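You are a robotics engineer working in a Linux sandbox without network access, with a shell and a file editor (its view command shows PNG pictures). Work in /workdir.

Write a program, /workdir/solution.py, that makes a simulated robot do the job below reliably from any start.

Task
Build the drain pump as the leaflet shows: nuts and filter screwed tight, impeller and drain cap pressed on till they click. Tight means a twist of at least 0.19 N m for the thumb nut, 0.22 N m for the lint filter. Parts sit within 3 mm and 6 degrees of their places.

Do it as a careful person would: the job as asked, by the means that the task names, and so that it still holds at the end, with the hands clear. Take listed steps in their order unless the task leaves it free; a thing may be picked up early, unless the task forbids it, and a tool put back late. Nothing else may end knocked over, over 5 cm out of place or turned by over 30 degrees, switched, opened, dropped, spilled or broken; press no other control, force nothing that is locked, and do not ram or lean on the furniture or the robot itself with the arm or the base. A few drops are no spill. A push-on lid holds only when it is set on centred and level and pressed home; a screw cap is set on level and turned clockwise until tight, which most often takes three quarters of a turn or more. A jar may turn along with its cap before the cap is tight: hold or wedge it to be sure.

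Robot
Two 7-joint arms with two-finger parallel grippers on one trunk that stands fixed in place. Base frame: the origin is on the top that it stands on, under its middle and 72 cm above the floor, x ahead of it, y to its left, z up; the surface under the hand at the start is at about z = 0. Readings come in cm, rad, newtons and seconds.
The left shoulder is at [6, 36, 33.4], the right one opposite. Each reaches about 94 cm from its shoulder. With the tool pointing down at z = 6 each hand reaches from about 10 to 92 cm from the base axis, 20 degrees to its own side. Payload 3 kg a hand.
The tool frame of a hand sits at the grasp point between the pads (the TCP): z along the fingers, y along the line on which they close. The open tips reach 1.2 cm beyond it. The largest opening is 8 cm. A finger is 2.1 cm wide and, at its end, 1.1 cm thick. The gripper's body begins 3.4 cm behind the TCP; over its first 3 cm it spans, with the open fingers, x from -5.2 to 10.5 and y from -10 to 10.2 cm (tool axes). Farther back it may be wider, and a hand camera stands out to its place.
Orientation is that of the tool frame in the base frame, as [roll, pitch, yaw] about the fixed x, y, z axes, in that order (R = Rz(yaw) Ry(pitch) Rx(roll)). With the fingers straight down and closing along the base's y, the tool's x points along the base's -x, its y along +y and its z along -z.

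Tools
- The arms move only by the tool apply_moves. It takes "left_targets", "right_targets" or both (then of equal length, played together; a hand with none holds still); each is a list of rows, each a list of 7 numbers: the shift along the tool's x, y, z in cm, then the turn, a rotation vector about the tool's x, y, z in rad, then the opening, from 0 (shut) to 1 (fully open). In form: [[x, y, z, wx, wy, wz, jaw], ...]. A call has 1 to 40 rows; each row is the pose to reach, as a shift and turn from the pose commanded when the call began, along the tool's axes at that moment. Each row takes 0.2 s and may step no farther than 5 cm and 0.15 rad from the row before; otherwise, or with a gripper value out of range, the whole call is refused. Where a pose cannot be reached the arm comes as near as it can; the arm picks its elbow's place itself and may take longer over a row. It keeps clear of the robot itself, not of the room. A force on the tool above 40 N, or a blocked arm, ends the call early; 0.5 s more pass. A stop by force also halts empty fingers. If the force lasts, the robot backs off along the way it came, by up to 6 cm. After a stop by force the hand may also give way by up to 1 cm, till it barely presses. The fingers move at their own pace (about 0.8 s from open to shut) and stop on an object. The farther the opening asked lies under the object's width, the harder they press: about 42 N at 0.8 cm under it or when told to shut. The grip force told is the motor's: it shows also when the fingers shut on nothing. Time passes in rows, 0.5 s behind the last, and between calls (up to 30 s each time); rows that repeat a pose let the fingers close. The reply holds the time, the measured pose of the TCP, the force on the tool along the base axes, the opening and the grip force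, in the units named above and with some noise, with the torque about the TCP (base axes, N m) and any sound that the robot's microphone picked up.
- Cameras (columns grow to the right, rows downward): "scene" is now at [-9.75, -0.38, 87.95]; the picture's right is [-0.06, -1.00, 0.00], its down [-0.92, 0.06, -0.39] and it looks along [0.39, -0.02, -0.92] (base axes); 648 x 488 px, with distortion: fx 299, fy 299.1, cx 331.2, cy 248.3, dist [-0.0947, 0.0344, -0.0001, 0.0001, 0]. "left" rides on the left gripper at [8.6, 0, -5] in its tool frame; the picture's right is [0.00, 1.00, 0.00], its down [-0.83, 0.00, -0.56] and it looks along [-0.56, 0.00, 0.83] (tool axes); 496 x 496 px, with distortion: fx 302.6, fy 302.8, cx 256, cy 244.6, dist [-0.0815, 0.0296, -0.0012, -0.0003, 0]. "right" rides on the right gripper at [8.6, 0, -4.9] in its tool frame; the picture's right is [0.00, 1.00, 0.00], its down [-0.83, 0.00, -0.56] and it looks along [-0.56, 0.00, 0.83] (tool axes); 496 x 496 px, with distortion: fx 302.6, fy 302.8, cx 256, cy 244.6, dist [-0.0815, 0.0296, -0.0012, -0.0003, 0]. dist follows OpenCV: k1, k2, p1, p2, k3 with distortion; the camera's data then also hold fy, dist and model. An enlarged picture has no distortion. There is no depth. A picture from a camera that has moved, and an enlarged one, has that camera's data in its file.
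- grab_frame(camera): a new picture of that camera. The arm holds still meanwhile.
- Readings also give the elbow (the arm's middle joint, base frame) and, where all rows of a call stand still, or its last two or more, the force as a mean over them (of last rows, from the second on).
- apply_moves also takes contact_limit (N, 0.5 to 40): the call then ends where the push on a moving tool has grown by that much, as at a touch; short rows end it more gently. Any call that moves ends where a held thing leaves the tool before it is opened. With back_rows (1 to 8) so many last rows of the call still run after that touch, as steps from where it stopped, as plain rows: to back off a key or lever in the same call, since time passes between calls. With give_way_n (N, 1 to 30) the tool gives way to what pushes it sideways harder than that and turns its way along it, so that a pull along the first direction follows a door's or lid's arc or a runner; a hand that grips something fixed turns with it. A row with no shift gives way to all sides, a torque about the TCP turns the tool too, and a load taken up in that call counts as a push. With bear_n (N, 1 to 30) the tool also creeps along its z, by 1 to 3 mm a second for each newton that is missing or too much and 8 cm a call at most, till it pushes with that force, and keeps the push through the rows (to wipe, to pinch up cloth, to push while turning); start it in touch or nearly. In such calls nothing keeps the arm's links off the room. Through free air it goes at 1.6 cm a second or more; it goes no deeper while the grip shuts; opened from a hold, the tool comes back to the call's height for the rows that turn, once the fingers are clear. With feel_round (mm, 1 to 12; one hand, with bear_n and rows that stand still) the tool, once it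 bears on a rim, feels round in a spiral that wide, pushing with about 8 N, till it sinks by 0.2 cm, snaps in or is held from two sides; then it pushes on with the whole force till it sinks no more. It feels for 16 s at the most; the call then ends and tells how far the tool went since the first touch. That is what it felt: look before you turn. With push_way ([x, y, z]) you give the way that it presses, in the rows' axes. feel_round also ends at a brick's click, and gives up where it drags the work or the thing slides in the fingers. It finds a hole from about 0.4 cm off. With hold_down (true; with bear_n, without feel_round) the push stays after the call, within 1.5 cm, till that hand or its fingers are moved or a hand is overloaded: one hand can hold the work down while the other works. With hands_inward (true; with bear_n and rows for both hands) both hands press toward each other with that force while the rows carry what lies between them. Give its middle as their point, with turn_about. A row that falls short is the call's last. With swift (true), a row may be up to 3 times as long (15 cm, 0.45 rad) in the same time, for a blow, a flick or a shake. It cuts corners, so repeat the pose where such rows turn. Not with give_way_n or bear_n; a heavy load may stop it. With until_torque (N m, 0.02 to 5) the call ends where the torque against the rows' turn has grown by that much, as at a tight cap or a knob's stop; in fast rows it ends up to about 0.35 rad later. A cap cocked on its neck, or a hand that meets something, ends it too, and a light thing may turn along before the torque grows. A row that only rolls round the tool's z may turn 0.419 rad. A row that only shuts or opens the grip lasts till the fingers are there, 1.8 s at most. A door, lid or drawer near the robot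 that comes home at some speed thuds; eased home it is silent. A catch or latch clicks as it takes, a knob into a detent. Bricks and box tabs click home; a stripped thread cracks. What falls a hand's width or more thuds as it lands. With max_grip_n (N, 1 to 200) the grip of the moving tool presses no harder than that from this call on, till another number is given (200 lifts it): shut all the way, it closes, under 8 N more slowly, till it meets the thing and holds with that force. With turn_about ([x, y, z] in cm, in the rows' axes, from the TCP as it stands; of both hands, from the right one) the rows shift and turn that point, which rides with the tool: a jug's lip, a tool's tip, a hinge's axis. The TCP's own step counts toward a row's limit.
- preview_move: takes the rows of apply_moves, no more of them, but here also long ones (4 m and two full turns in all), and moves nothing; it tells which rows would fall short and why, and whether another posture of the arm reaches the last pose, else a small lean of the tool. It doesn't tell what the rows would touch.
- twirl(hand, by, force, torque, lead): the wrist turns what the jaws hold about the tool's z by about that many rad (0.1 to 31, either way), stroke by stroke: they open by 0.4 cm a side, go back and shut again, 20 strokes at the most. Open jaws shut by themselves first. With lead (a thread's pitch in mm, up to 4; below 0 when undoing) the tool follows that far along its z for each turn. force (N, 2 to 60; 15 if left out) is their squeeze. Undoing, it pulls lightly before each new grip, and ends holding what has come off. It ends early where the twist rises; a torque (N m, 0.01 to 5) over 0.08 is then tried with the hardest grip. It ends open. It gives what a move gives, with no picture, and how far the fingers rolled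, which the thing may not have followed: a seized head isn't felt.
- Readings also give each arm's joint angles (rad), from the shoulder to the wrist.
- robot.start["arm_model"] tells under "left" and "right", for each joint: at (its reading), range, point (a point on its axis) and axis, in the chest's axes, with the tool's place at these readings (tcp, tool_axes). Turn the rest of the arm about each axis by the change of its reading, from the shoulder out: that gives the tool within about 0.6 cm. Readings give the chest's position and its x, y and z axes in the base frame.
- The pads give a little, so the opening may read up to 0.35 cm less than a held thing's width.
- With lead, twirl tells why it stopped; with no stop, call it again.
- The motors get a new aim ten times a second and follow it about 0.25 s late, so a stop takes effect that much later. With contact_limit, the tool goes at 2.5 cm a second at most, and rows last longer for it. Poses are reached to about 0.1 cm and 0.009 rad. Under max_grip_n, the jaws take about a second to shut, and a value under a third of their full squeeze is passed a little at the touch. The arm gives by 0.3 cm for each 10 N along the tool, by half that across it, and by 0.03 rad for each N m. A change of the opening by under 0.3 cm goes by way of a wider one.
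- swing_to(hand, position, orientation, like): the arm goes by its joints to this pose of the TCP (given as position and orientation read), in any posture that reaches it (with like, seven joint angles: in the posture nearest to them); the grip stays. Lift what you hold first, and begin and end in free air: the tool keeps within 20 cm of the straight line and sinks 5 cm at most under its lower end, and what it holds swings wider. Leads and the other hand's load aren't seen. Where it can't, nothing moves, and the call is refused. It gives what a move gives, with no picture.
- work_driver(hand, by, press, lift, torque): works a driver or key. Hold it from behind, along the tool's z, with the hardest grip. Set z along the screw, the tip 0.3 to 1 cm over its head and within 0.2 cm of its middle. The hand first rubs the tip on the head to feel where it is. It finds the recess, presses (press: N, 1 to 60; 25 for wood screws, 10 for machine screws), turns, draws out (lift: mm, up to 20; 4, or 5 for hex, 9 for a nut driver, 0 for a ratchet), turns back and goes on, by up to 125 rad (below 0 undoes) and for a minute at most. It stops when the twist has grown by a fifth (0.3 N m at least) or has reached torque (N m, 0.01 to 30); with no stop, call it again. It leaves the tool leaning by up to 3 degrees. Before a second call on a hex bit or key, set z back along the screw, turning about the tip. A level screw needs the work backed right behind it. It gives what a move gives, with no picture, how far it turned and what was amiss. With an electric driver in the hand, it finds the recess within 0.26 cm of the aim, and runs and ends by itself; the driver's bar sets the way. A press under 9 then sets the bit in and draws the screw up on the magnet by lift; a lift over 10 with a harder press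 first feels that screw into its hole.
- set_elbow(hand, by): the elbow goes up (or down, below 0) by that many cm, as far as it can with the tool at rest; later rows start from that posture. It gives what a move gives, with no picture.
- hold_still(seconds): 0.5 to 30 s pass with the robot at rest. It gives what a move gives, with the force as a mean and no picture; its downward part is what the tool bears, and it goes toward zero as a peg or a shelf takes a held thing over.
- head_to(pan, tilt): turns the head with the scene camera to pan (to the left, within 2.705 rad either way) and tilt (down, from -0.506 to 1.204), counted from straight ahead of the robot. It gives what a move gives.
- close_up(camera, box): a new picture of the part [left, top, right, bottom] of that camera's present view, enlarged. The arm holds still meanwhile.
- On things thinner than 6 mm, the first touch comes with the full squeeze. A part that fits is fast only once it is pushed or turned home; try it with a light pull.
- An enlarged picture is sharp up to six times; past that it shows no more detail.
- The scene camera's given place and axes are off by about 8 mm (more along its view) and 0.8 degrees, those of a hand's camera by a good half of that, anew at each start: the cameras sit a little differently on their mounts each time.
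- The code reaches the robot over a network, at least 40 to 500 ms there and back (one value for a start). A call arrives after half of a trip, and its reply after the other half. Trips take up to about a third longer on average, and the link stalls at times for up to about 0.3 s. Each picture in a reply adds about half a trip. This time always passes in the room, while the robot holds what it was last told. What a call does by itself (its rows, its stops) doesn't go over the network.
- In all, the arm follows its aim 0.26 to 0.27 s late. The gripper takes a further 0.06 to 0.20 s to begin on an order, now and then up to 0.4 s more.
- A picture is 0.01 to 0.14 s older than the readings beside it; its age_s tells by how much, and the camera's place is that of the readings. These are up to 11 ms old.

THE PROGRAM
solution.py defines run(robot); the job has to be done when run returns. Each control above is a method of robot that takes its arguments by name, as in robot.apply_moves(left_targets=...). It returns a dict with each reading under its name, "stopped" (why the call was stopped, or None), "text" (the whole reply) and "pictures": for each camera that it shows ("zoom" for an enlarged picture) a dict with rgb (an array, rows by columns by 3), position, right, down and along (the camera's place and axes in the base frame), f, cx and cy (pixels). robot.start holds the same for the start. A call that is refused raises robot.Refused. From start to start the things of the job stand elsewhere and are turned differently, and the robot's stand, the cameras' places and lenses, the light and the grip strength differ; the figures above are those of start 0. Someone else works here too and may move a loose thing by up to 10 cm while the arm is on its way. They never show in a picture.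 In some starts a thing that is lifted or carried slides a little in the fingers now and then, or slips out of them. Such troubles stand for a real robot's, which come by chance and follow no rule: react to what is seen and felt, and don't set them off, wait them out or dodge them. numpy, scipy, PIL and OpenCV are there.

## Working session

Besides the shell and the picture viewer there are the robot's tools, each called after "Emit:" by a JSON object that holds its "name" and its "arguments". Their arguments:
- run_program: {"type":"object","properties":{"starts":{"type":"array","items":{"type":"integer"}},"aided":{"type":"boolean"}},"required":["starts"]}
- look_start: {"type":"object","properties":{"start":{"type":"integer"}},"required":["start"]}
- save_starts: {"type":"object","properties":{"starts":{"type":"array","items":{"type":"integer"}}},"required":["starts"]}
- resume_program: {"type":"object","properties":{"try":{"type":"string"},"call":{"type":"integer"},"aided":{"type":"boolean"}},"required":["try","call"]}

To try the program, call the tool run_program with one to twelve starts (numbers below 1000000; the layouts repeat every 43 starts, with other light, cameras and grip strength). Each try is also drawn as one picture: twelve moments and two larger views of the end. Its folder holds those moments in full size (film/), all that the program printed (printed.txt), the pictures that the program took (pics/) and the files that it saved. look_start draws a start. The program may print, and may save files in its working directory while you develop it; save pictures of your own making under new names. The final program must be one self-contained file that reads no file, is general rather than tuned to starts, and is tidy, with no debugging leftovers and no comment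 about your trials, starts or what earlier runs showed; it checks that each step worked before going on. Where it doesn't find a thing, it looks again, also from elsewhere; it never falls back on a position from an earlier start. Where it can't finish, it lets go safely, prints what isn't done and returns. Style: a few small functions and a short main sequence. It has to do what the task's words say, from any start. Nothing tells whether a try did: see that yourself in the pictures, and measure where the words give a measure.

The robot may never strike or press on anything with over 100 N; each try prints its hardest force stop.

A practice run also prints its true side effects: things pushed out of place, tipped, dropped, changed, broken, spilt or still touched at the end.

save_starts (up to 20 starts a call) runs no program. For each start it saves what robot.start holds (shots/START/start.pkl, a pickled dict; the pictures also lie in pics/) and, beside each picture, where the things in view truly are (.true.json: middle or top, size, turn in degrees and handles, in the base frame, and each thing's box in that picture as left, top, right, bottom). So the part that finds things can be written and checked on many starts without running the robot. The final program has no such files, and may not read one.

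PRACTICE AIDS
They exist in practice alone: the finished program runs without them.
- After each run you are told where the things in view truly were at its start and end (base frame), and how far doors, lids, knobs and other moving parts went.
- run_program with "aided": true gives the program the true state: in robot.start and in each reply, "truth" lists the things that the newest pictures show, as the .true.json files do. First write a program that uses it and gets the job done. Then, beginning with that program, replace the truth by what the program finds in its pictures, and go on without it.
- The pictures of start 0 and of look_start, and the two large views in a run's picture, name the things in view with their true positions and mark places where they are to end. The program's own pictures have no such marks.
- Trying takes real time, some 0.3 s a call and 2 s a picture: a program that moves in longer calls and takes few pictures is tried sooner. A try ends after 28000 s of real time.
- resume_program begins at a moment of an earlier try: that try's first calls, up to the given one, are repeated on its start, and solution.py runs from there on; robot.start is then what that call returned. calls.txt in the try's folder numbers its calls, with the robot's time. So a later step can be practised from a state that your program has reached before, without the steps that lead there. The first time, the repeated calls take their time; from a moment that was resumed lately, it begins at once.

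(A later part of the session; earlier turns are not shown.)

Emit:
{"name": "run_program", "arguments": {"starts": [0], "aided": true}}

```text
start 0: the program crashed; ended at 0 s after 1 calls; force stops 0; side effects: none; picture: runs/003_start0/film.png
truly, at the start (base frame, cm): magnet rotor middle [13.2, 13.9, 3.5], turned 20.0 degrees; brass bearing middle [42.6, 31.7, 0.8], turned -57.0 degrees; shaft seal middle [14.2, -8.1, 1.0], turned -148.0 degrees; red housing seal middle [28.5, 23.5, 2.0], turned -90.0 degrees; pump housing middle [33.2, -14.0, 5.1], turned -90.0 degrees; green filter seal middle [35.9, 27.0, 2.0], turned -90.0 degrees; thumb nut middle [29.9, -25.1, 2.2], turned -75.0 degrees; thumb nut middle [23.1, -32.9, 1.2], turned -40.0 degrees; impeller middle [14.0, -1.7, 1.6], turned -77.0 degrees; lint filter middle [19.1, -24.0, 4.6], turned -49.0 degrees; drain cap middle [42.0, 0.6, 0.9], turned 94.0 degrees; pump leaflet middle [56.1, -6.4, 13.3], turned -93.0 degrees; pump motor middle [26.7, 2.0, 8.7], turned -90.0 degrees
truly, at the end (base frame, cm): magnet rotor middle [13.2, 13.9, 3.5], turned 20.0 degrees; brass bearing middle [42.6, 31.7, 0.8], turned -57.0 degrees; shaft seal middle [14.2, -8.1, 1.0], turned -148.0 degrees; red housing seal middle [28.5, 23.5, 2.0], turned -90.0 degrees; pump housing middle [33.2, -14.0, 5.1], turned -90.0 degrees; green filter seal middle [35.9, 27.0, 2.0], turned -90.0 degrees; thumb nut middle [29.9, -25.1, 2.2], turned -75.0 degrees; thumb nut middle [23.1, -32.9, 1.2], turned -40.0 degrees; impeller middle [14.0, -1.7, 1.6], turned -77.0 degrees; lint filter middle [19.1, -24.0, 4.6], turned -49.0 degrees; drain cap middle [42.0, 0.6, 0.9], turned 94.0 degrees; pump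 leaflet middle [56.1, -6.4, 13.3], turned -93.0 degrees; pump motor middle [26.7, 2.0, 8.7], turned -90.0 degrees
[{'name': 'magnet rotor', 'centre': [13.2, 13.9, 3.5], 'size': [2.0, 2.0, 7.0], 'yaw': 20.0, 'tilt': 0, 'foot_top_z': [0.0, 7.0]}, {'name': 'brass bearing', 'centre': [42.6, 31.7, 0.8], 'size': [2.8, 2.8, 1.6], 'yaw': -57.0, 'tilt': 0, 'foot_top_z': [0.0, 1.6]}, {'name': 'shaft seal', 'centre': [14.2, -8.1, 1.0], 'size': [2.2, 2.2, 0.9], 'yaw': -148.0, 'tilt': 36, 'foot_top_z': [-0.2, 2.2]}, {'name': 'red housing seal', 'centre': [28.5, 23.5, 2.0], 'size': [5.8, 5.8, 0.4], 'yaw': -90.0, 'tilt': 0, 'foot_top_z': [1.8, 2.2]}, {'name': 'pump housing', 'centre': [33.2, -14.0, 5.1], 'size': [11.2, 10.2, 8.1], 'yaw': -90.0, 'tilt': 0, 'foot_top_z': [1.0, 9.1]}, {'name': 'green filter seal', 'centre': [35.9, 27.0, 2.0], 'size': [5.8, 5.8, 0.4], 'yaw': -90.0, 'tilt': 0, 'foot_top_z': [1.8, 2.2]}, {'name': 'thumb nut', 'centre': [29.9, -25.1, 2.2], 'size': [2.5, 2.5, 2.4], 'yaw': -75.0, 'tilt': 0, 'foot_top_z': [1.0, 3.4]}, {'name': 'thumb nut', 'centre': [23.1, -32.9, 1.2], 'size': [2.5, 2.5, 2.4], 'yaw': -40.0, 'tilt': 0, 'foot_top_z': [0.0, 2.4]}, {'name': 'impeller', 'centre': [14.0, -1.7, 1.6], 'size': [3.8, 3.8, 1.9], 'yaw': -77.0, 'tilt': 23, 'foot_top_z': [-0.2, 3.4]}, {'name': 'lint filter', 'centre': [19.1, -24.0, 4.6], 'size': [5.8, 5.8, 7.2], 'yaw': -49.0, 'tilt': 0, 'foot_top_z': [1.0, 8.2]}, {'name': 'drain cap', 'centre': [42.0, 0.6, 0.9], 'size': [1.8, 1.8, 2.0], 'yaw': 94.0, 'tilt': 90, 'foot_top_z': [-0.2, 1.9]}, {'name': 'pump leaflet', 'centre': [56.1, -6.4, 13.3], 'size': [42.0, 19.3, 26.5], 'yaw': -93.0, 'tilt': 0, 'foot_top_z': [0.0, 26.5]}, {'name': 'pump motor', 'centre': [26.7, 2.0, 8.7], 'size': [16.0, 12.0, 15.3], 'yaw': -90.0, 'tilt': 0,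 'foot_top_z': [1.0, 16.3]}]
Traceback (most recent call last):
  File "solution.py", line 10, in run
    z('leaf','scene',[260,98,415,200])
    ~^^^^^^^^^^^^^^^^^^^^^^^^^^^^^^^^^
  File "solution.py", line 7, in z
    print(n,{k:(v if k!='rgb' else v.shape) for k,v in p.items()}, r['clock'])
                                                                   ~^^^^^^^^^
KeyError: 'clock'
```

```bash
cd /workdir; sed -i "s/, r\['clock'\])/, r.keys(), r['text'])/; /truth/d" solution.py; cat solution.py
```

```text
import numpy as np
from PIL import Image
def run(robot):
    def z(n,cam,box):
        r=robot.close_up(camera=cam,box=box)
        p=r['pictures']['zoom']
        print(n,{k:(v if k!='rgb' else v.shape) for k,v in p.items()}, r.keys(), r['text'])
        Image.fromarray(p['rgb']).save(n+'.png')
    z('leaf','scene',[260,98,415,200])
    z('leafa','scene',[260,108,340,160])
    z('leafb','scene',[335,108,415,160])
    z('leafc','scene',[260,145,340,200])
    z('leafd','scene',[335,145,415,200])
    z('b1','scene',[210,200,320,300])
    z('b2','scene',[280,200,390,300])
    z('b3','scene',[330,200,440,300])
    print(dir(robot))
```

Emit:
{"name": "run_program", "arguments": {"starts": [0], "aided": true}}

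```text
start 0: the program ran to its end; ended at 4 s after 8 calls; force stops 0; side effects: none; picture: runs/004_start0/film.png
truly, at the start (base frame, cm): magnet rotor middle [13.2, 13.9, 3.5], turned 20.0 degrees; brass bearing middle [42.6, 31.7, 0.8], turned -57.0 degrees; shaft seal middle [14.2, -8.1, 1.0], turned -148.0 degrees; red housing seal middle [28.5, 23.5, 2.0], turned -90.0 degrees; pump housing middle [33.2, -14.0, 5.1], turned -90.0 degrees; green filter seal middle [35.9, 27.0, 2.0], turned -90.0 degrees; thumb nut middle [29.9, -25.1, 2.2], turned -75.0 degrees; thumb nut middle [23.1, -32.9, 1.2], turned -40.0 degrees; impeller middle [14.0, -1.7, 1.6], turned -77.0 degrees; lint filter middle [19.1, -24.0, 4.6], turned -49.0 degrees; drain cap middle [42.0, 0.6, 0.9], turned 94.0 degrees; pump leaflet middle [56.1, -6.4, 13.3], turned -93.0 degrees; pump motor middle [26.7, 2.0, 8.7], turned -90.0 degrees
truly, at the end (base frame, cm): magnet rotor middle [13.2, 13.9, 3.5], turned 20.0 degrees; brass bearing middle [42.6, 31.7, 0.8], turned -57.0 degrees; shaft seal middle [14.2, -8.1, 1.0], turned -148.0 degrees; red housing seal middle [28.5, 23.5, 2.0], turned -90.0 degrees; pump housing middle [33.2, -14.0, 5.1], turned -90.0 degrees; green filter seal middle [35.9, 27.0, 2.0], turned -90.0 degrees; thumb nut middle [29.9, -25.1, 2.2], turned -75.0 degrees; thumb nut middle [23.1, -32.9, 1.2], turned -40.0 degrees; impeller middle [14.0, -1.7, 1.6], turned -77.0 degrees; lint filter middle [19.1, -24.0, 4.6], turned -49.0 degrees; drain cap middle [42.0, 0.6, 0.9], turned 94.0 degrees; pump leaflet middle [56.1, -6.4, 13.3], turned -93.0 degrees; pump motor middle [26.7, 2.0, 8.7], turned -90.0 degrees
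and cy of its own
leafc {'position': array([-9.75, -0.38, 87.95]), 'right': array([-0.0617, -0.9981,  0.    ]), 'down': array([-0.9172,  0.0567, -0.3944]), 'along': array([ 0.3936, -0.0243, -0.919 ]), 'f': 2384.7, 'cx': 577.2, 'cy': 855.3, 'age_s': 0.043, 'rgb': (488, 648, 3)} dict_keys(['stopped', 'text', '7.98 times; it has an f, cx and cy of its own', 'truth', 'pictures']) 7.98 times; it has an f, cx and cy of its own
leafd {'position': array([-9.75, -0.38, 87.95]), 'right': array([-0.0617, -0.9981,  0.    ]), 'down': array([-0.9172,  0.0567, -0.3944]), 'along': array([ 0.3936, -0.0243, -0.919 ]), 'f': 2377.0, 'cx': -30.1, 'cy': 854.0, 'age_s': 0.044, 'rgb': (488, 648, 3)} dict_keys(['stopped', 'text', '7.95 times; it has an f, cx and cy of its own', 'truth', 'pictures']) 7.95 times; it has an f, cx and cy of its own
b1 {'position': array([-9.75, -0.38, 87.95]), 'right': array([-0.0617, -0.9981,  0.    ]), 'down': array([-0.9172,  0.0567, -0.3944]), 'along': array([ 0.3936, -0.0243, -0.919 ]), 'f': 1433.4, 'cx': 646.6, 'cy': 235.3, 'age_s': 0.045, 'rgb': (488, 648, 3)} dict_keys(['stopped', 'text', '4.79 times; it has an f, cx and cy of its own', 'truth', 'pictures']) 4.79 times; it has an f, cx and cy of its own
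b2 {'position': array([-9.75, -0.38, 87.95]), 'right': array([-0.0617, -0.9981,  0.    ]), 'down': array([-0.9172,  0.0567, -0.3944]), 'along': array([ 0.3936, -0.0243, -0.919 ]), 'f': 1449.7, 'cx': 305.1, 'cy': 235.4, 'age_s': 0.033, 'rgb': (488, 648, 3)} dict_keys(['stopped', 'text', '4.85 times; it has an f, cx and cy of its own', 'truth', 'pictures']) 4.85 times; it has an f, cx and cy of its own
b3 {'position': array([-9.75, -0.38, 87.95]), 'right': array([-0.0617, -0.9981,  0.    ]), 'down': array([-0.9172,  0.0567, -0.3944]), 'along': array([ 0.3936, -0.0243, -0.919 ]), 'f': 1437.1, 'cx': 61.5, 'cy': 235.4, 'age_s': 0.024, 'rgb': (488, 648, 3)} dict_keys(['stopped', 'text', '4.81 times; it has an f, cx and cy of its own', 'truth', 'pictures']) 4.81 times; it has an f, cx and cy of its own
['Refused', '__class__', '__delattr__', '__dict__', '__dir__', '__doc__', '__eq__', '__firstlineno__', '__format__', '__ge__', '__getattr__', '__getattribute__', '__getstate__', '__gt__', '__hash__', '__init__', '__init_subclass__', '__le__', '__lt__', '__module__', '__ne__', '__new__', '__reduce__', '__reduce_ex__', '__repr__', '__setattr__', '__sizeof__', '__static_attributes__', '__str__', '__subclasshook__', '__weakref__', '_answer', '_n', 'start']
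```

View /workdir/runs/004_start0/leaf.png

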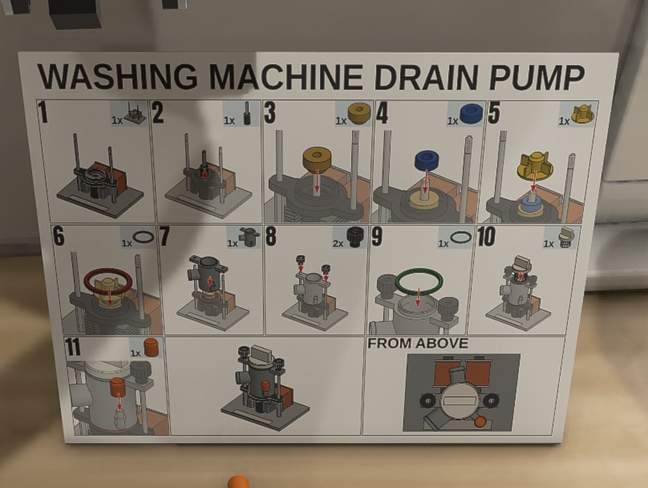

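```bash
cd /workdir; ls -R runs/004_start0; ls; cat runs/004_start0/calls.txt
```

```text
runs/004_start0:
b1.png
b2.png
b3.png
calls.txt
film
film.png
leaf.png
leafa.png
leafb.png
leafc.png
leafd.png
pics
printed.txt
solution.py

runs/004_start0/film:
00_0s.png
01_0s.png
02_0s.png
03_0s.png
04_0s.png
05_0s.png
06_4s.png
07_4s.png
08_4s.png
09_4s.png
10_4s.png
11_4s.png

runs/004_start0/pics:
000_left.json
000_left.png
000_right.json
000_right.png
000_scene.json
000_scene.png
001_zoom.json
001_zoom.png
002_zoom.json
002_zoom.png
003_zoom.json
003_zoom.png
004_zoom.json
004_zoom.png
005_zoom.json
005_zoom.png
006_zoom.json
006_zoom.png
007_zoom.json
007_zoom.png
008_zoom.json
008_zoom.png
pics
runs
shots
solution.py
start0
1 0.2 s close_up
2 0.7 s close_up
3 1.2 s close_up
4 1.7 s close_up
5 2.3 s close_up
6 2.8 s close_up
7 3.3 s close_up
8 3.8 s close_up
```

```bash
cd /workdir; python3 -c "
from PIL import Image
ims=[Image.open(f'runs/004_start0/leaf{c}.png') for c in 'abcd']
W=Image.new('RGB',(1296,976))
for i,m in enumerate(ims): W.paste(m,((i%2)*648,(i//2)*488))
W.save('pics/l.png')
ims=[Image.open(f'runs/004_start0/b{c}.png') for c in '123']
W=Image.new('RGB',(1296,976))
for i,m in enumerate(ims): W.paste(m,((i%2)*648,(i//2)*488))
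W.save('pics/b.png')
"
```

```text
(no output)
```

View /workdir/pics/l.png

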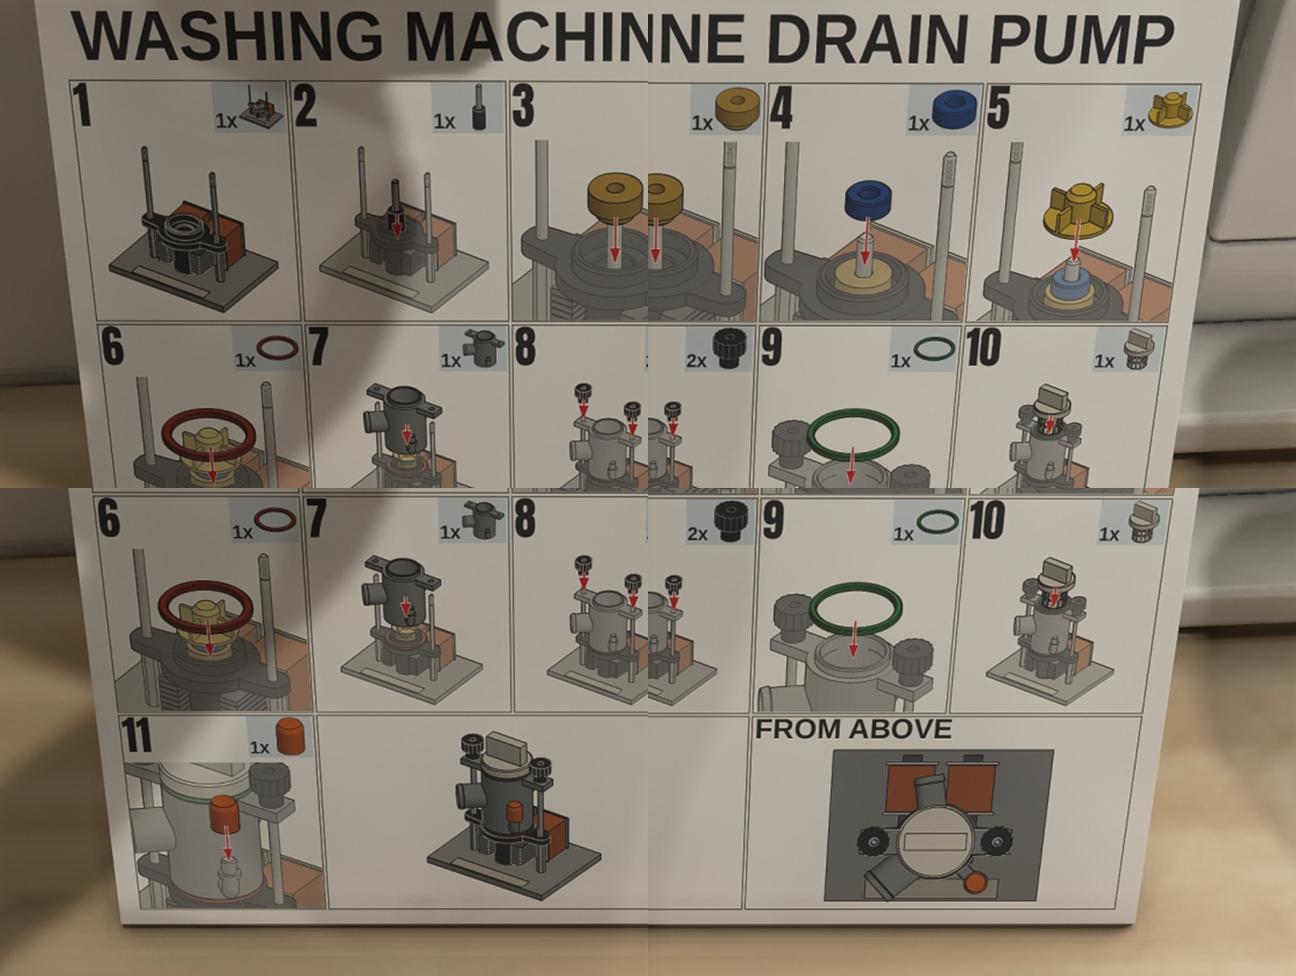

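View /workdir/pics/b.png

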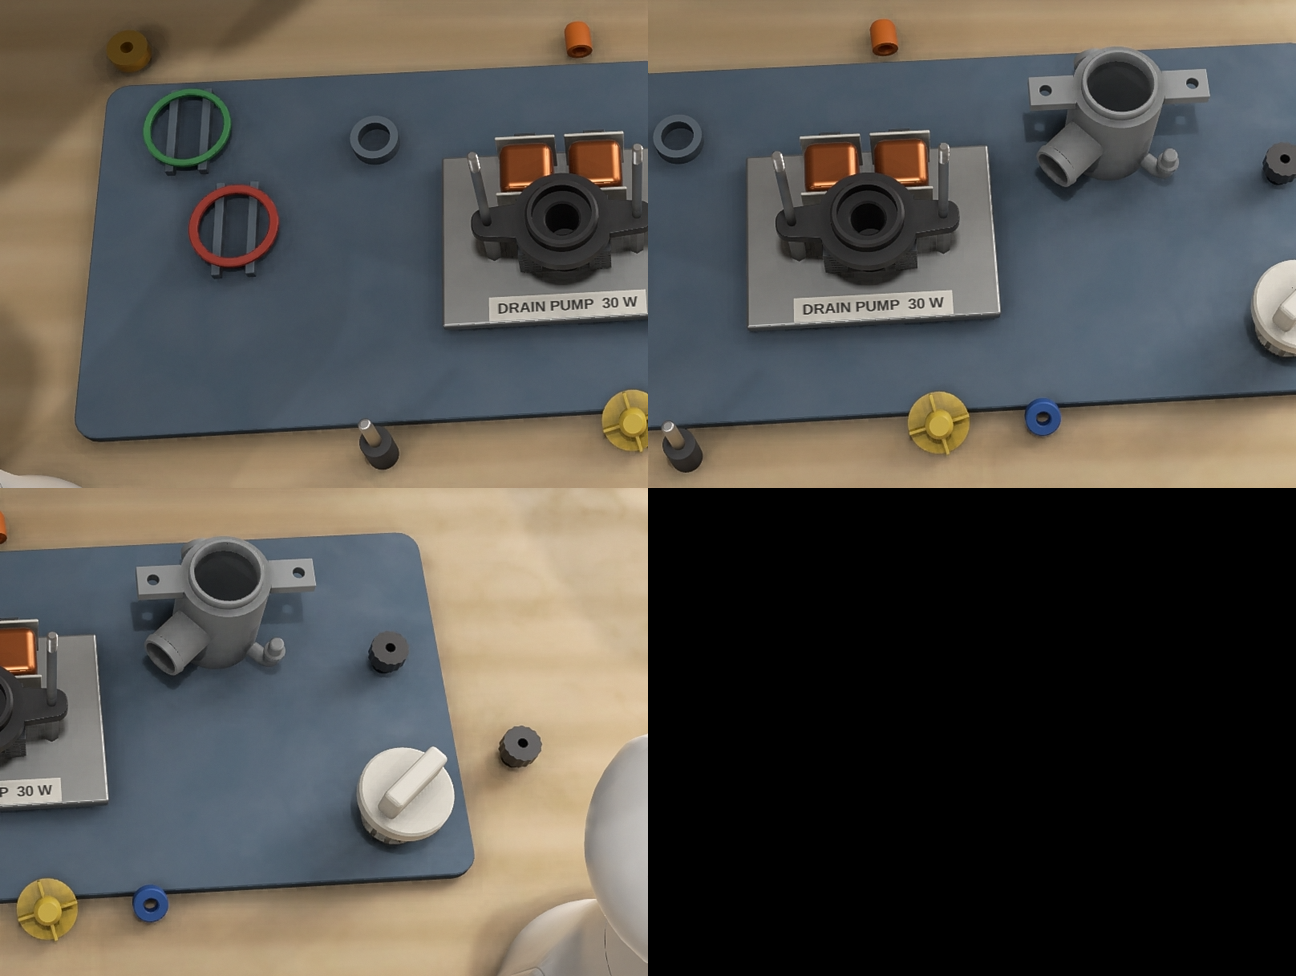

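View /workdir/runs/004_start0/film.png

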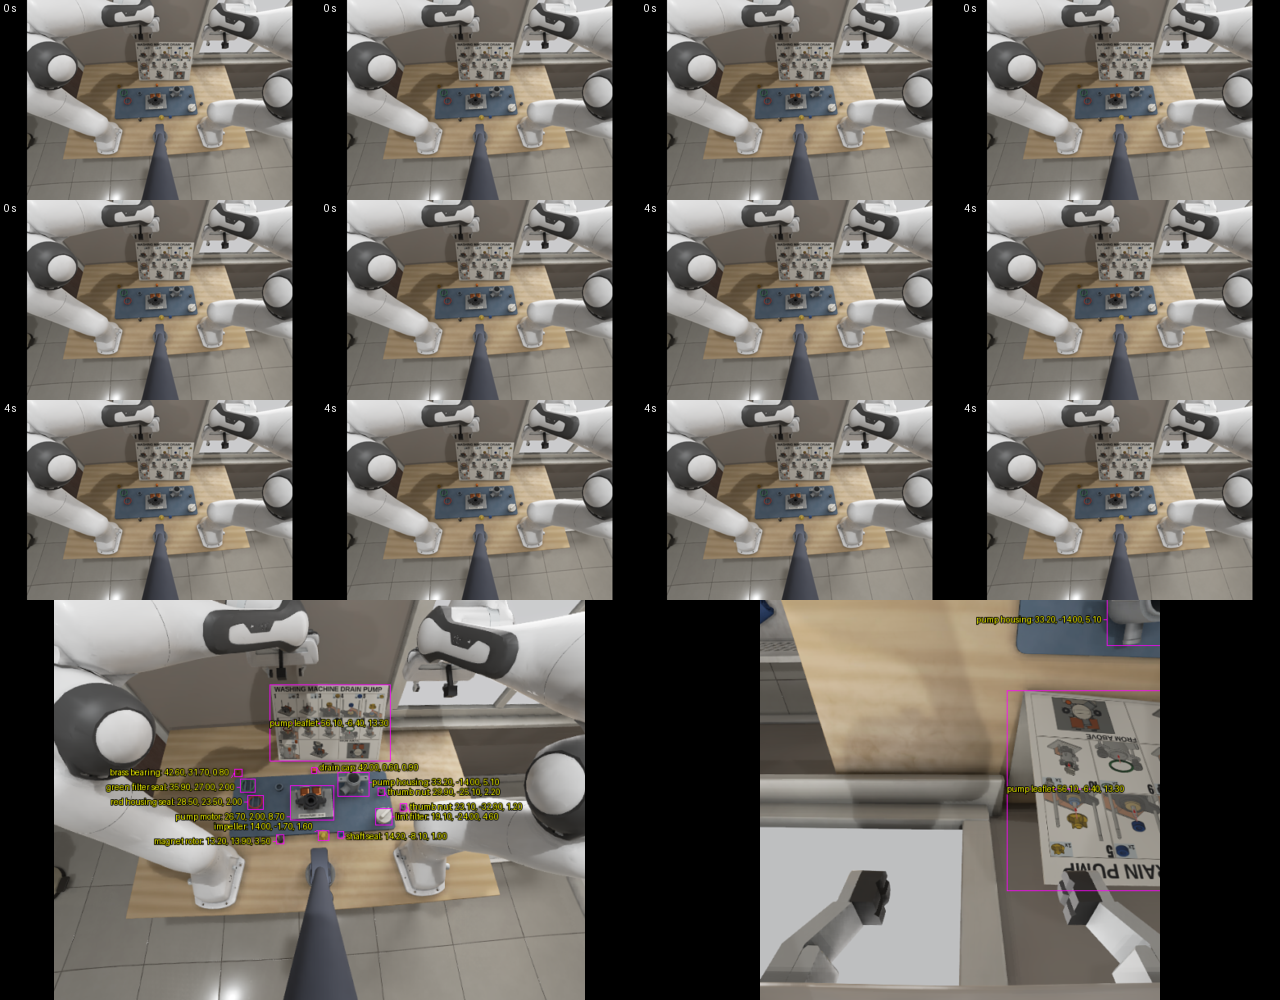

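```bash
mkdir -p /workdir/src /workdir/exp; cd /workdir
cat > exp/lib0.py <<'E'
import numpy as np, pickle, time
from PIL import Image
from scipy.spatial.transform import Rotation as Rot
def rv(v): return Rot.from_rotvec(v).as_matrix()
def down(yaw=0.0, pitch=0.0):
    """tool pointing down; yaw = direction (deg) of tool x (camera side) ; pitch about tool y"""
    a=np.radians(yaw)
    x=np.array([np.cos(a),np.sin(a),0]); z=np.array([0,0,-1.]); y=np.cross(z,x)
    return np.column_stack([x,y,z])@rv([0,np.radians(pitch),0])
class Arm:
    def __init__(s,robot,side):
        s.r=robot; s.side=side; s.read(robot.start); s.cp,s.cR=s.p.copy(),s.R.copy(); s.jaw=min(1,s.gap/8)
    def read(s,r):
        k=s.side
        if k+'_position' not in r: return
        s.p=np.array(r[k+'_position'],float); s.R=Rot.from_euler('xyz',r[k+'_orientation']).as_matrix()
        s.gap=r[k+'_finger_gap']; s.f=np.array(r[k+'_force']); s.q=np.array(r[k+'_joint angles']); s.last=r
    def rows(s,p,R,jaw,step=4.0,turn=0.14,hold=0):
        d=s.cR.T@(p-s.cp); w=Rot.from_matrix(s.cR.T@R).as_rotvec()
        n=max(1,int(np.ceil(max(np.linalg.norm(d)/step,np.linalg.norm(w)/turn))))
        rows=[[*(d*i/n),*(w*i/n),jaw] for i in range(1,n+1)]
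        return [[float(x) for x in r] for r in rows+[rows[-1]]*hold]
    def go(s,p=None,R=None,jaw=None,step=4.0,turn=0.14,hold=0,**kw):
        p=s.cp if p is None else np.array(p,float); R=s.cR if R is None else R
        s.jaw=s.jaw if jaw is None else jaw
        t=time.time()
        r=s.r.apply_moves(**{s.side+'_targets':s.rows(p,R,s.jaw,step,turn,hold)},**kw)
        s.read(r)
        if r['stopped']: s.cp,s.cR=s.p.copy(),s.R.copy()
        else: s.cp,s.cR=p.copy(),R.copy()
        print(s.side,'go',np.round(p,2),'err',np.round(s.p-p,2),np.round(Rot.from_matrix(s.R@R.T).as_rotvec(),3),'F',s.f,'gap',s.gap,'stop',r['stopped'],list(r.get('pictures',{})),'%.1fs'%(time.time()-t),'q',np.round(s.q,2))
        return r
def save(name,pic,arm=None,**extra):
    d=dict(pic); d.update(extra)
    if arm is not None: d.update(tcp=arm.p,tR=arm.R,gap=arm.gap)
    pickle.dump(d,open(name+'.pkl','wb')); Image.fromarray(pic['rgb']).save(name+'.png')
def proj(pic,P):
    d=np.asarray(P,float)-pic['position']; z=d@pic['along']
    x,y=d@pic['right']/z,d@pic['down']/z
    if 'dist' in pic:
        r2=x*x+y*y;k=1+pic['dist'][0]*r2+pic['dist'][1]*r2*r2; x,y=x*k,y*k
    return np.array([pic['f']*x+pic['cx'],pic.get('fy',pic['f'])*y+pic['cy']])
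E
cat > exp/e1.py <<'E'
def run(robot):
    L,R=Arm(robot,'left'),Arm(robot,'right')
    r=L.go([40,40,40],down(180)); print(r['text'])
    sc=robot.start['pictures']['scene']
    def shot(n,half=70,off=(0,0,0)):
        c=proj(sc,R.p+R.R@np.array(off))
        z=robot.close_up(camera='scene',box=[int(c[0]-half*1.33),int(c[1]-half),int(c[0]+half*1.33),int(c[1]+half)])
        save(n,z['pictures']['zoom'],R)
    R.go([40,-15,37],down(180))
    # left camera looks at the right hand from the side
    def look(n,pos,target):
        pos=np.array(pos,float); a=np.array(target)-pos; a/=np.linalg.norm(a)
        right=np.cross([0,0,1.],a); right/=np.linalg.norm(right); dn=np.cross(a,right)
        Rc=np.column_stack([right,dn,a]); Ct=np.array([[0,1,0],[-.83,0,-.56],[-.56,0,.83]]).T
        Rt=Rot.from_matrix(Rc@Ct.T).as_matrix()
        L.go(pos-Rt@[8.6,0,-5],Rt,hold=1)
    look('a',[35,15,42],[35,-15,42])
    def both(n):
        g=robot.grab_frame(camera='left'); print(g.keys())
        save(n+'f',g['pictures']['left'],R)
        z=robot.close_up(camera='left',box=[110,100,400,390]); save(n,z['pictures']['zoom'],R)
    R.go([35,-15,36],down(180)); both('h180')
    R.go([35,-15,36],down(135)); both('h135')
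    R.go([35,-15,36],down(90)); both('h90')
    R.go([35,-15,36],down(90),jaw=0.3,hold=4); both('h90c')
    R.go([35,-15,36],down(180)); 
    R.go([35,-15,36],down(270)); both('h270')
E
cat exp/lib0.py exp/e1.py > solution.py
```

```text
(no output)
```

Emit:
{"name": "run_program", "arguments": {"starts": [0]}}

```text
start 0: the program ran to its end; ended at 26 s after 19 calls; force stops 0; side effects: none; picture: runs/005_start0/film.png
truly, at the start (base frame, cm): magnet rotor middle [13.2, 13.9, 3.5], turned 20.0 degrees; brass bearing middle [42.6, 31.7, 0.8], turned -57.0 degrees; shaft seal middle [14.2, -8.1, 1.0], turned -148.0 degrees; red housing seal middle [28.5, 23.5, 2.0], turned -90.0 degrees; pump housing middle [33.2, -14.0, 5.1], turned -90.0 degrees; green filter seal middle [35.9, 27.0, 2.0], turned -90.0 degrees; thumb nut middle [29.9, -25.1, 2.2], turned -75.0 degrees; thumb nut middle [23.1, -32.9, 1.2], turned -40.0 degrees; impeller middle [14.0, -1.7, 1.6], turned -77.0 degrees; lint filter middle [19.1, -24.0, 4.6], turned -49.0 degrees; drain cap middle [42.0, 0.6, 0.9], turned 94.0 degrees; pump leaflet middle [56.1, -6.4, 13.3], turned -93.0 degrees; pump motor middle [26.7, 2.0, 8.7], turned -90.0 degrees
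truly, at the end (base frame, cm): magnet rotor middle [13.2, 13.9, 3.5], turned 20.0 degrees; brass bearing middle [42.6, 31.7, 0.8], turned -57.0 degrees; shaft seal middle [14.2, -8.1, 1.0], turned -148.0 degrees; red housing seal middle [28.5, 23.5, 2.0], turned -90.0 degrees; pump housing middle [33.2, -14.0, 5.1], turned -90.0 degrees; green filter seal middle [35.9, 27.0, 2.0], turned -90.0 degrees; thumb nut middle [29.9, -25.1, 2.2], turned -75.0 degrees; thumb nut middle [23.1, -32.9, 1.2], turned -40.0 degrees; impeller middle [14.0, -1.7, 1.6], turned -77.0 degrees; lint filter middle [19.1, -24.0, 4.6], turned -49.0 degrees; drain cap middle [42.0, 0.6, 0.9], turned 94.0 degrees; pump leaflet middle [56.1, -6.4, 13.3], turned -93.0 degrees; pump motor middle [26.7, 2.0, 8.7], turned -90.0 degrees; blue work board middle [27.5, 2.0, 1.0], turned -90.0 degrees
40.] err [-0.1  -0.15 -0.1 ] [-0.002  0.    -0.001] F [-0.7  0.6  0.4] gap 8.0 stop None [] 1.6s q [ 0.13 -0.71 -0.2   2.54 -0.13  1.31  0.01]
clock: 2.9
left_position: [39.9, 39.85, 39.9]
left_orientation: [-3.14, 0.0, 3.141]
left_force: [-0.7, 0.6, 0.4]
left_moment: [-0.01, -0.01, -0.01]
left_finger_gap: 8.0
left_grip_force: 0.0
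left_joint angles: [0.131, -0.71, -0.197, 2.536, -0.131, 1.309, 0.014]
left_elbow: [-8.24, 39.39, 62.72]
right_position: [47.16, -35.95, 37.02]
right_orientation: [-3.14, -0.002, 3.142]
right_force: [-0.5, -0.5, 0.5]
right_moment: [0.01, -0.01, 0.02]
right_finger_gap: 7.99
right_grip_force: 0.1
right_joint angles: [0.012, -0.443, -0.009, 2.424, -0.007, 1.162, 0.005]
right_elbow: [-0.09, -36.32, 65.51]
left joints allow a turn about the tool's z of: [4.538, -3.316]
chest position: [-0.0, 0.0, 33.42]
chest axes: [[1.0, 0.0001, 0.0], [-0.0001, 1.0, 0.0], [0.0, 0.0, 1.0]]
head pan, tilt: [-0.061, 1.166]
right go [ 40. -15.  37.] err [0.09 0.   0.01] [-0.004  0.002  0.   ] F [-0.3 -0.1  0. ] gap 7.99 stop None [] 1.2s q [ 0.2  -0.5   0.31  2.45  0.16  1.18  0.42]
left go [35.    6.05 46.33] err [ 0.   -0.07 -0.06] [0.    0.002 0.002] F [0.4 0.1 0.7] gap 8.0 stop None [] 1.8s q [ 1.28 -0.91 -0.57  2.71  0.43  0.56 -1.12]
right go [ 35. -15.  36.] err [0.05 0.01 0.04] [-0.002 -0.002  0.   ] F [ 0.7 -0.2 -0.5] gap 7.99 stop None [] 1.3s q [ 0.26 -0.65  0.32  2.58  0.21  1.2   0.44]
dict_keys(['stopped', 'text', 'taken', 'pictures'])
right go [ 35. -15.  36.] err [-0.01  0.   -0.07] [-0.004  0.004 -0.   ] F [ 0.3 -0.2 -0.2] gap 7.99 stop None [] 1.1s q [ 0.09 -0.69  0.47  2.57  0.31  1.23  1.14]
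dict_keys(['stopped', 'text', 'taken', 'pictures'])
right go [ 35. -15.  36.] err [-0.03 -0.04 -0.08] [ 0.     0.002 -0.004] F [ 0.1 -0.3 -0.4] gap 7.99 stop None [] 1.2s q [-0.08 -0.76  0.61  2.57  0.42  1.27  1.82]
dict_keys(['stopped', 'text', 'taken', 'pictures'])
right go [ 35. -15.  36.] err [-0.05 -0.02 -0.01] [-0.     0.002  0.001] F [0. 0. 0.] gap 2.44 stop None [] 1.0s q [-0.08 -0.76  0.6   2.57  0.42  1.27  1.82]
dict_keys(['stopped', 'text', 'taken', 'pictures'])
right go [ 35. -15.  36.] err [-0.01 -0.03 -0.01] [0.004 0.002 0.   ] F [-0.1 -0.2 -0.1] gap 2.44 stop None [] 1.6s q [ 0.27 -0.65  0.31  2.58  0.2   1.2   0.44]
right go [ 35. -15.  36.] err [ 0.03 -0.06 -0.07] [ 0.004 -0.001  0.005] F [ 0.7  0.5 -0.3] gap 2.44 stop None [] 2.1s q [ 0.61 -0.62  0.01  2.59  0.01  1.17 -0.96]
dict_keys(['stopped', 'text', 'taken', 'pictures'])
```

```bash
cd /workdir; cat > exp/mont.py <<'E'
import sys
from PIL import Image, ImageDraw
out,cols,size=sys.argv[1],int(sys.argv[2]),int(sys.argv[3]); fs=sys.argv[4:]
ims=[Image.open(f).convert('RGB') for f in fs]
ims=[m.resize((size,int(m.height*size/m.width)),Image.LANCZOS) for m in ims]
h=max(m.height for m in ims)
W=Image.new('RGB',(cols*size,h*((len(ims)+cols-1)//cols)))
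for i,m in enumerate(ims):
    ImageDraw.Draw(m).text((3,3),fs[i].split('/')[-1][:-4],fill=(255,0,255)); W.paste(m,((i%cols)*size,(i//cols)*h))
W.save(out)
E
d=runs/005_start0; python3 exp/mont.py pics/m.png 3 496 $d/h180f.png $d/h180.png $d/h135.png $d/h90.png $d/h90c.png $d/h270.png
```

```text
(no output)
```

View /workdir/pics/m.png

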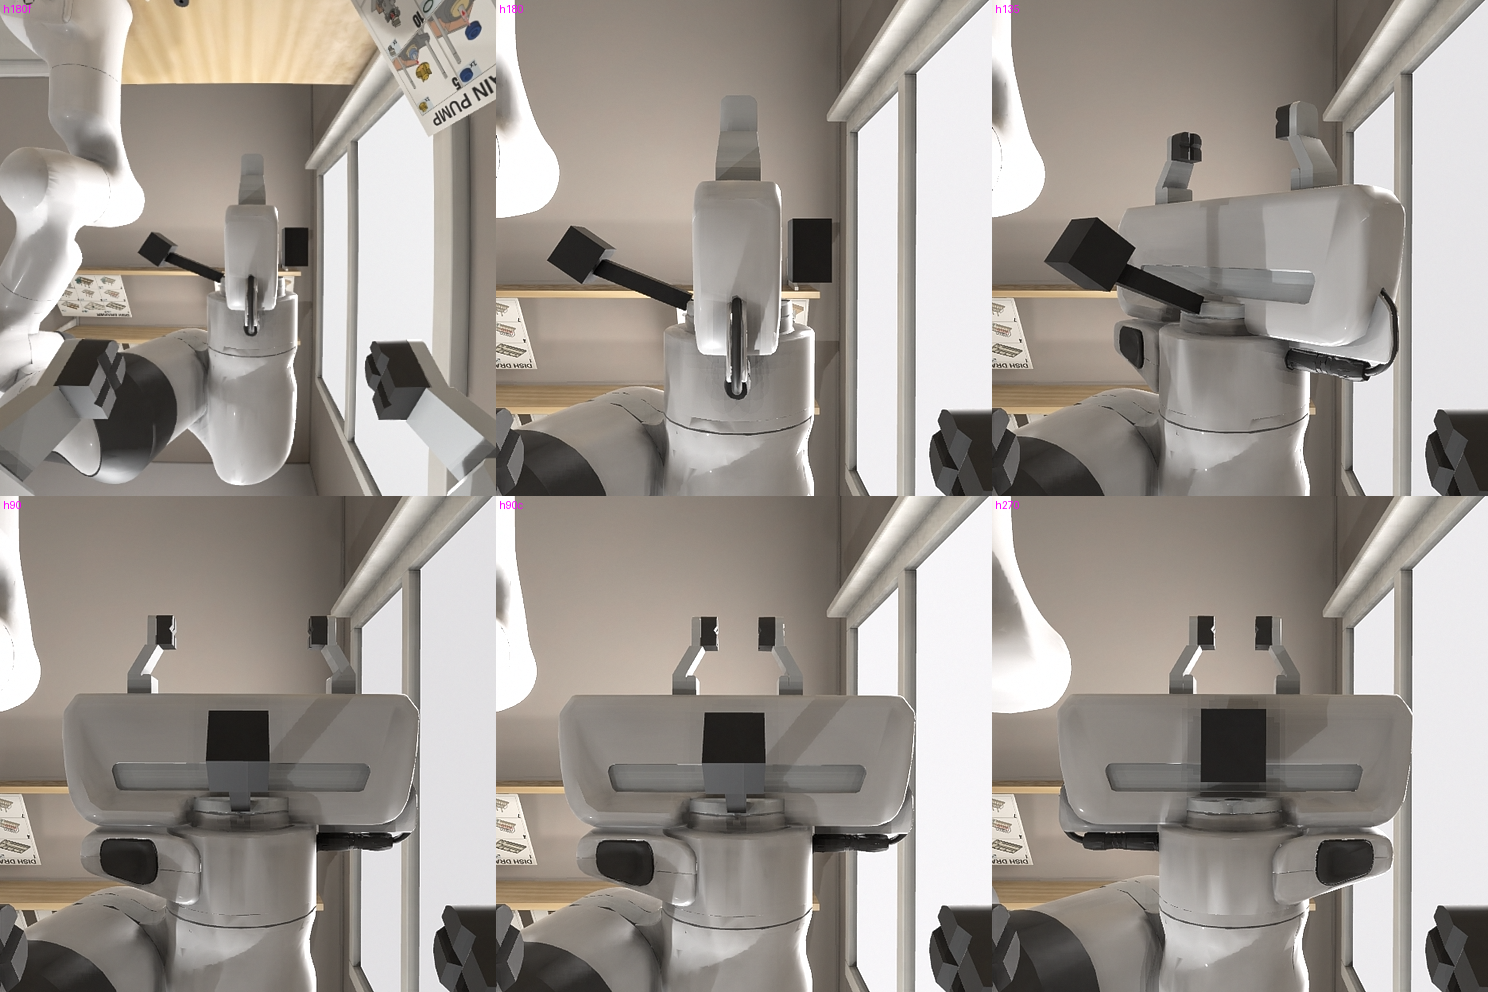

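```bash
cd /workdir
sed -i 's/^        print(s.side,.go.*$/        if r["stopped"] or np.linalg.norm(s.p-p)>0.3: print(s.side,"go",np.round(p,2),"err",np.round(s.p-p,2),"F",s.f,r["stopped"])/' exp/lib0.py
cat >> exp/lib0.py <<'E'
CT=Rot.from_matrix(np.array([[0,1,0],[-.8275,0,-.5615],[-.5615,0,.8275]]).T).as_matrix(); CP=np.array([8.6,0,-5.])
def campic(a):
    Rc=a.R@CT
    return dict(position=a.p+a.R@CP,right=Rc[:,0],down=Rc[:,1],along=Rc[:,2],f=302.6,cx=256,cy=244.6,dist=[-.0815,.03])
def zoom(robot,a,name,P,rad):
    c=campic(a); u=proj(c,P); h=max(41,rad*302.6/((np.array(P)-c['position'])@c['along']))
    u=np.clip(u,h,496-h)
    z=robot.close_up(camera=a.side,box=[int(u[0]-h),int(u[1]-h),int(u[0]+h),int(u[1]+h)])
    save(name,z['pictures']['zoom'],a)
def aim(a,P,yaw,pitch,dist):
    R=down(yaw,pitch); al=R@CT[:,2]
    a.go(np.array(P)-al*dist-R@CP,R,hold=1); a.go(hold=1)
E
cat > exp/e2.py <<'E'
def run(robot):
    L,R=Arm(robot,'left'),Arm(robot,'right')
    L.go([35,45,40],down(180)); R.go([35,-45,40],down(180))
    M=np.array([25.7,2,7.5])
    for a,yaws in((R,[180,135,100,225,270]),(L,[180,225,260,135,90])):
        for y in yaws:
            aim(a,M,y,0,24); zoom(robot,a,f'm_{a.side}_{y}',M+[0,0,3],9); zoom(robot,a,f'mz_{a.side}_{y}',M,3.5)
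        a.go(a.cp+[0,0,6]); a.go(None,down(180))
        aim(a,M,180,25,24); zoom(robot,a,f'm_{a.side}_top',M+[0,0,3],9); zoom(robot,a,f'mz_{a.side}_top',M,3.5)
        a.go(a.cp+[0,0,6])
        s=1 if a is L else -1
        a.go([26,s*20,30],down(180+-s*90))
        aim(a,M+[0,0,2],180-s*90,-35,24); zoom(robot,a,f'm_{a.side}_side',M+[0,0,1],9)
        a.go(a.cp+[0,0,10]); a.go([30,s*30,35],down(180))
        if a is R:
            H=np.array([33.2,-14,5.1])
            for y in (180,120,240,290):
                aim(a,H,y,0,26); zoom(robot,a,f'h_{y}',H,7)
            a.go(a.cp+[0,0,6]); a.go(None,down(180))
            for n,P,r in(('nut',[29.9,-25.1,2.2],2),('fil',[19.1,-24,4.6],5),('imp',[14,-1.7,1.6],3),('seal',[14.2,-8.1,1],2)):
                aim(a,P,270,0,22); zoom(robot,a,n,P,r)
        else:
            for n,P,r in(('rot',[13.2,13.9,3.5],4),('red',[28.5,23.5,2],4),('bear',[42.6,31.7,.8],2)):
                aim(a,P,110,0,20); zoom(robot,a,n,P,r)
        a.go([35,s*45,40],down(180))
E
cat exp/lib0.py exp/e2.py > solution.py
```

```text
(no output)
```

Emit:
{"name": "run_program", "arguments": {"starts": [0]}}

```text
start 0: the program ran to its end; ended at 146 s after 105 calls; force stops 0; side effects: none; picture: runs/006_start0/film.png
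truly, at the start (base frame, cm): magnet rotor middle [13.2, 13.9, 3.5], turned 20.0 degrees; brass bearing middle [42.6, 31.7, 0.8], turned -57.0 degrees; shaft seal middle [14.2, -8.1, 1.0], turned -148.0 degrees; red housing seal middle [28.5, 23.5, 2.0], turned -90.0 degrees; pump housing middle [33.2, -14.0, 5.1], turned -90.0 degrees; green filter seal middle [35.9, 27.0, 2.0], turned -90.0 degrees; thumb nut middle [29.9, -25.1, 2.2], turned -75.0 degrees; thumb nut middle [23.1, -32.9, 1.2], turned -40.0 degrees; impeller middle [14.0, -1.7, 1.6], turned -77.0 degrees; lint filter middle [19.1, -24.0, 4.6], turned -49.0 degrees; drain cap middle [42.0, 0.6, 0.9], turned 94.0 degrees; pump leaflet middle [56.1, -6.4, 13.3], turned -93.0 degrees; pump motor middle [26.7, 2.0, 8.7], turned -90.0 degrees
truly, at the end (base frame, cm): magnet rotor middle [13.2, 13.9, 3.5], turned 20.0 degrees; brass bearing middle [42.6, 31.7, 0.8], turned -57.0 degrees; shaft seal middle [14.2, -8.1, 1.0], turned -148.0 degrees; pump housing middle [33.2, -14.0, 5.1], turned -90.0 degrees; thumb nut middle [29.9, -25.1, 2.2], turned -75.0 degrees; impeller middle [14.0, -1.7, 1.6], turned -77.0 degrees; lint filter middle [19.1, -24.0, 4.6], turned -49.0 degrees; drain cap middle [42.0, 0.6, 0.9], turned 94.0 degrees
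ht go [ 35.25 -19.64  21.61] err [ 0.2  -2.35  5.64] F [0.2 0.  0.6] None
right go [ 35.25 -19.64  21.61] err [ 0.19 -2.36  5.64] F [ 0.5 -0.9  0.3] None
right go [ 35.25 -19.64  27.61] err [ 0.16 -1.12  5.52] F [ 0.4 -0.1  0.5] None
right go [ 35.25 -19.64  27.61] err [ 0.22 -1.07  5.44] F [ 0.4 -0.2  0.3] None
right go [ 29.9  -28.85  15.4 ] err [ 0.19 -3.39  7.6 ] F [ 0.1  0.4 -0.8] None
right go [ 29.9  -28.85  15.4 ] err [ 0.2  -3.39  7.59] F [-0.1  0.3  0.1] None
right go [ 19.1  -27.75  17.8 ] err [ 8.61 -4.06  5.79] F [ 0.2 -0.2  0.2] None
right go [ 19.1  -27.75  17.8 ] err [ 8.6  -4.06  5.79] F [-0.6  0.1 -0.2] None
right go [14.   -5.45 14.8 ] err [ 8.53 -5.72  1.55] F [ 1.1 -0.3  0.1] None
right go [14.   -5.45 14.8 ] err [ 8.57 -5.76  1.56] F [-0.7 -0.3  0.7] None
right go [ 14.2  -11.85  14.2 ] err [ 8.64 -5.7   2.87] F [-0.4  0.  -0.8] None
right go [ 14.2  -11.85  14.2 ] err [ 8.65 -5.69  2.87] F [ 0.2 -0.6 -0.4] None
right go [ 35. -45.  40.] err [8.73 0.3  9.02] F [-0.6  0.1  0. ] None
left go [24.85 -2.8  22.36] err [-0.96  0.53 -0.01] F [-0.1 -0.3  0.2] None
left go [24.85 -2.8  22.36] err [-0.97  0.52  0.  ] F [ 0.  -0.1 -0.6] None
left go [22.25  5.45 22.36] err [ 0.89  0.83 -0.03] F [ 0.  -0.4  0. ] None
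left go [22.25  5.45 22.36] err [ 0.9   0.84 -0.02] F [-0.7  0.2  1.1] None
left go [25.7   6.88 22.36] err [ 1.18  0.03 -0.04] F [-0.8  0.   0.5] None
left go [25.7   6.88 22.36] err [ 1.18  0.04 -0.03] F [0.2 0.6 0.6] None
left go [25.7   6.88 28.36] err [ 1.17  0.09 -0.07] F [-0.5 -0.4  0.1] None
left go [25.7   6.88 28.36] err [ 1.19  0.05 -0.02] F [ 0.1 -0.6  0. ] None
left go [26. 20. 30.] err [ 4.2 -0.4  0. ] F [ 0.   0.3 -0.2] None
left go [25.7  14.52 18.88] err [ 2.93 -0.04 -0.03] F [-1.4 -0.9 -0.3] None
left go [25.7  14.52 18.88] err [ 2.93 -0.04 -0.03] F [-0.7  0.3  0.5] None
left go [25.7  14.52 28.88] err [ 2.95 -0.05 -0.02] F [ 0.5 -0.5  0.1] None
left go [30. 30. 35.] err [ 6.31 -1.57 -0.03] F [-0.3 -0.6  0.9] None
left go [12.3  16.37 15.05] err [12.37  6.63  8.54] F [ 0.  -0.8  0.8] None
left go [12.3  16.37 15.05] err [12.35  6.65  8.5 ] F [ 0.4 -0.5 -0.6] None
left go [27.6  25.97 13.55] err [4.47 5.61 9.07] F [ 0.7  0.2 -0.1] None
left go [27.6  25.97 13.55] err [4.48 5.59 9.1 ] F [-0.4  0.6  1.2] None
left go [41.7  34.17 12.35] err [1.61 9.2  9.02] F [-0.6 -0.2 -0.6] None
left go [41.7  34.17 12.35] err [1.6  9.2  9.02] F [-0.5  0.2  0.1] None
left go [35. 45. 40.] err [-1.19  6.75  9.07] F [0.  1.2 0.4] None
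```

```bash
cd /workdir; d=runs/006_start0; head -12 $d/printed.txt; python3 exp/mont.py pics/m.png 3 496 $d/m_right_180.png $d/mz_right_180.png $d/m_right_100.png $d/m_right_top.png $d/mz_right_top.png $d/m_right_side.png $d/h_180.png $d/h_120.png $d/h_240.png
```

```text
right go [ 25.7  -10.52  18.88] err [ 0.22 -3.15  3.81] F [-0.2  0.3 -1.2] None
right go [ 25.7  -10.52  18.88] err [ 0.22 -3.16  3.81] F [-0.1  0.7 -0.4] None
right go [ 25.7  -10.52  28.88] err [ 0.09 -0.99  3.61] F [ 0.1 -0.8 -0.3] None
right go [ 30. -30.  35.] err [0.19 0.72 7.5 ] F [ 0.1 -0.2 -0.1] None
right go [ 27.2  -14.    21.61] err [ 0.21 -2.42  4.48] F [ 0.1 -0.2  0.1] None
right go [ 27.2  -14.    21.61] err [ 0.22 -2.41  4.49] F [ 0.3 -0.9 -0.5] None
right go [30.2  -8.8  21.61] err [ 0.14 -2.55  3.39] F [-0.8 -0.8 -0.8] None
right go [30.2  -8.8  21.61] err [ 0.14 -2.55  3.39] F [-0.5  0.3  0. ] None
right go [ 30.2  -19.2   21.61] err [ 0.11 -2.3   5.44] F [ 0.8 -0.6 -0.6] None
right go [ 30.2  -19.2   21.61] err [ 0.11 -2.29  5.45] F [ 0.4 -0.2  0.8] None
right go [ 35.25 -19.64  21.61] err [ 0.2  -2.35  5.64] F [0.2 0.  0.6] None
right go [ 35.25 -19.64  21.61] err [ 0.19 -2.36  5.64] F [ 0.5 -0.9  0.3] None
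```

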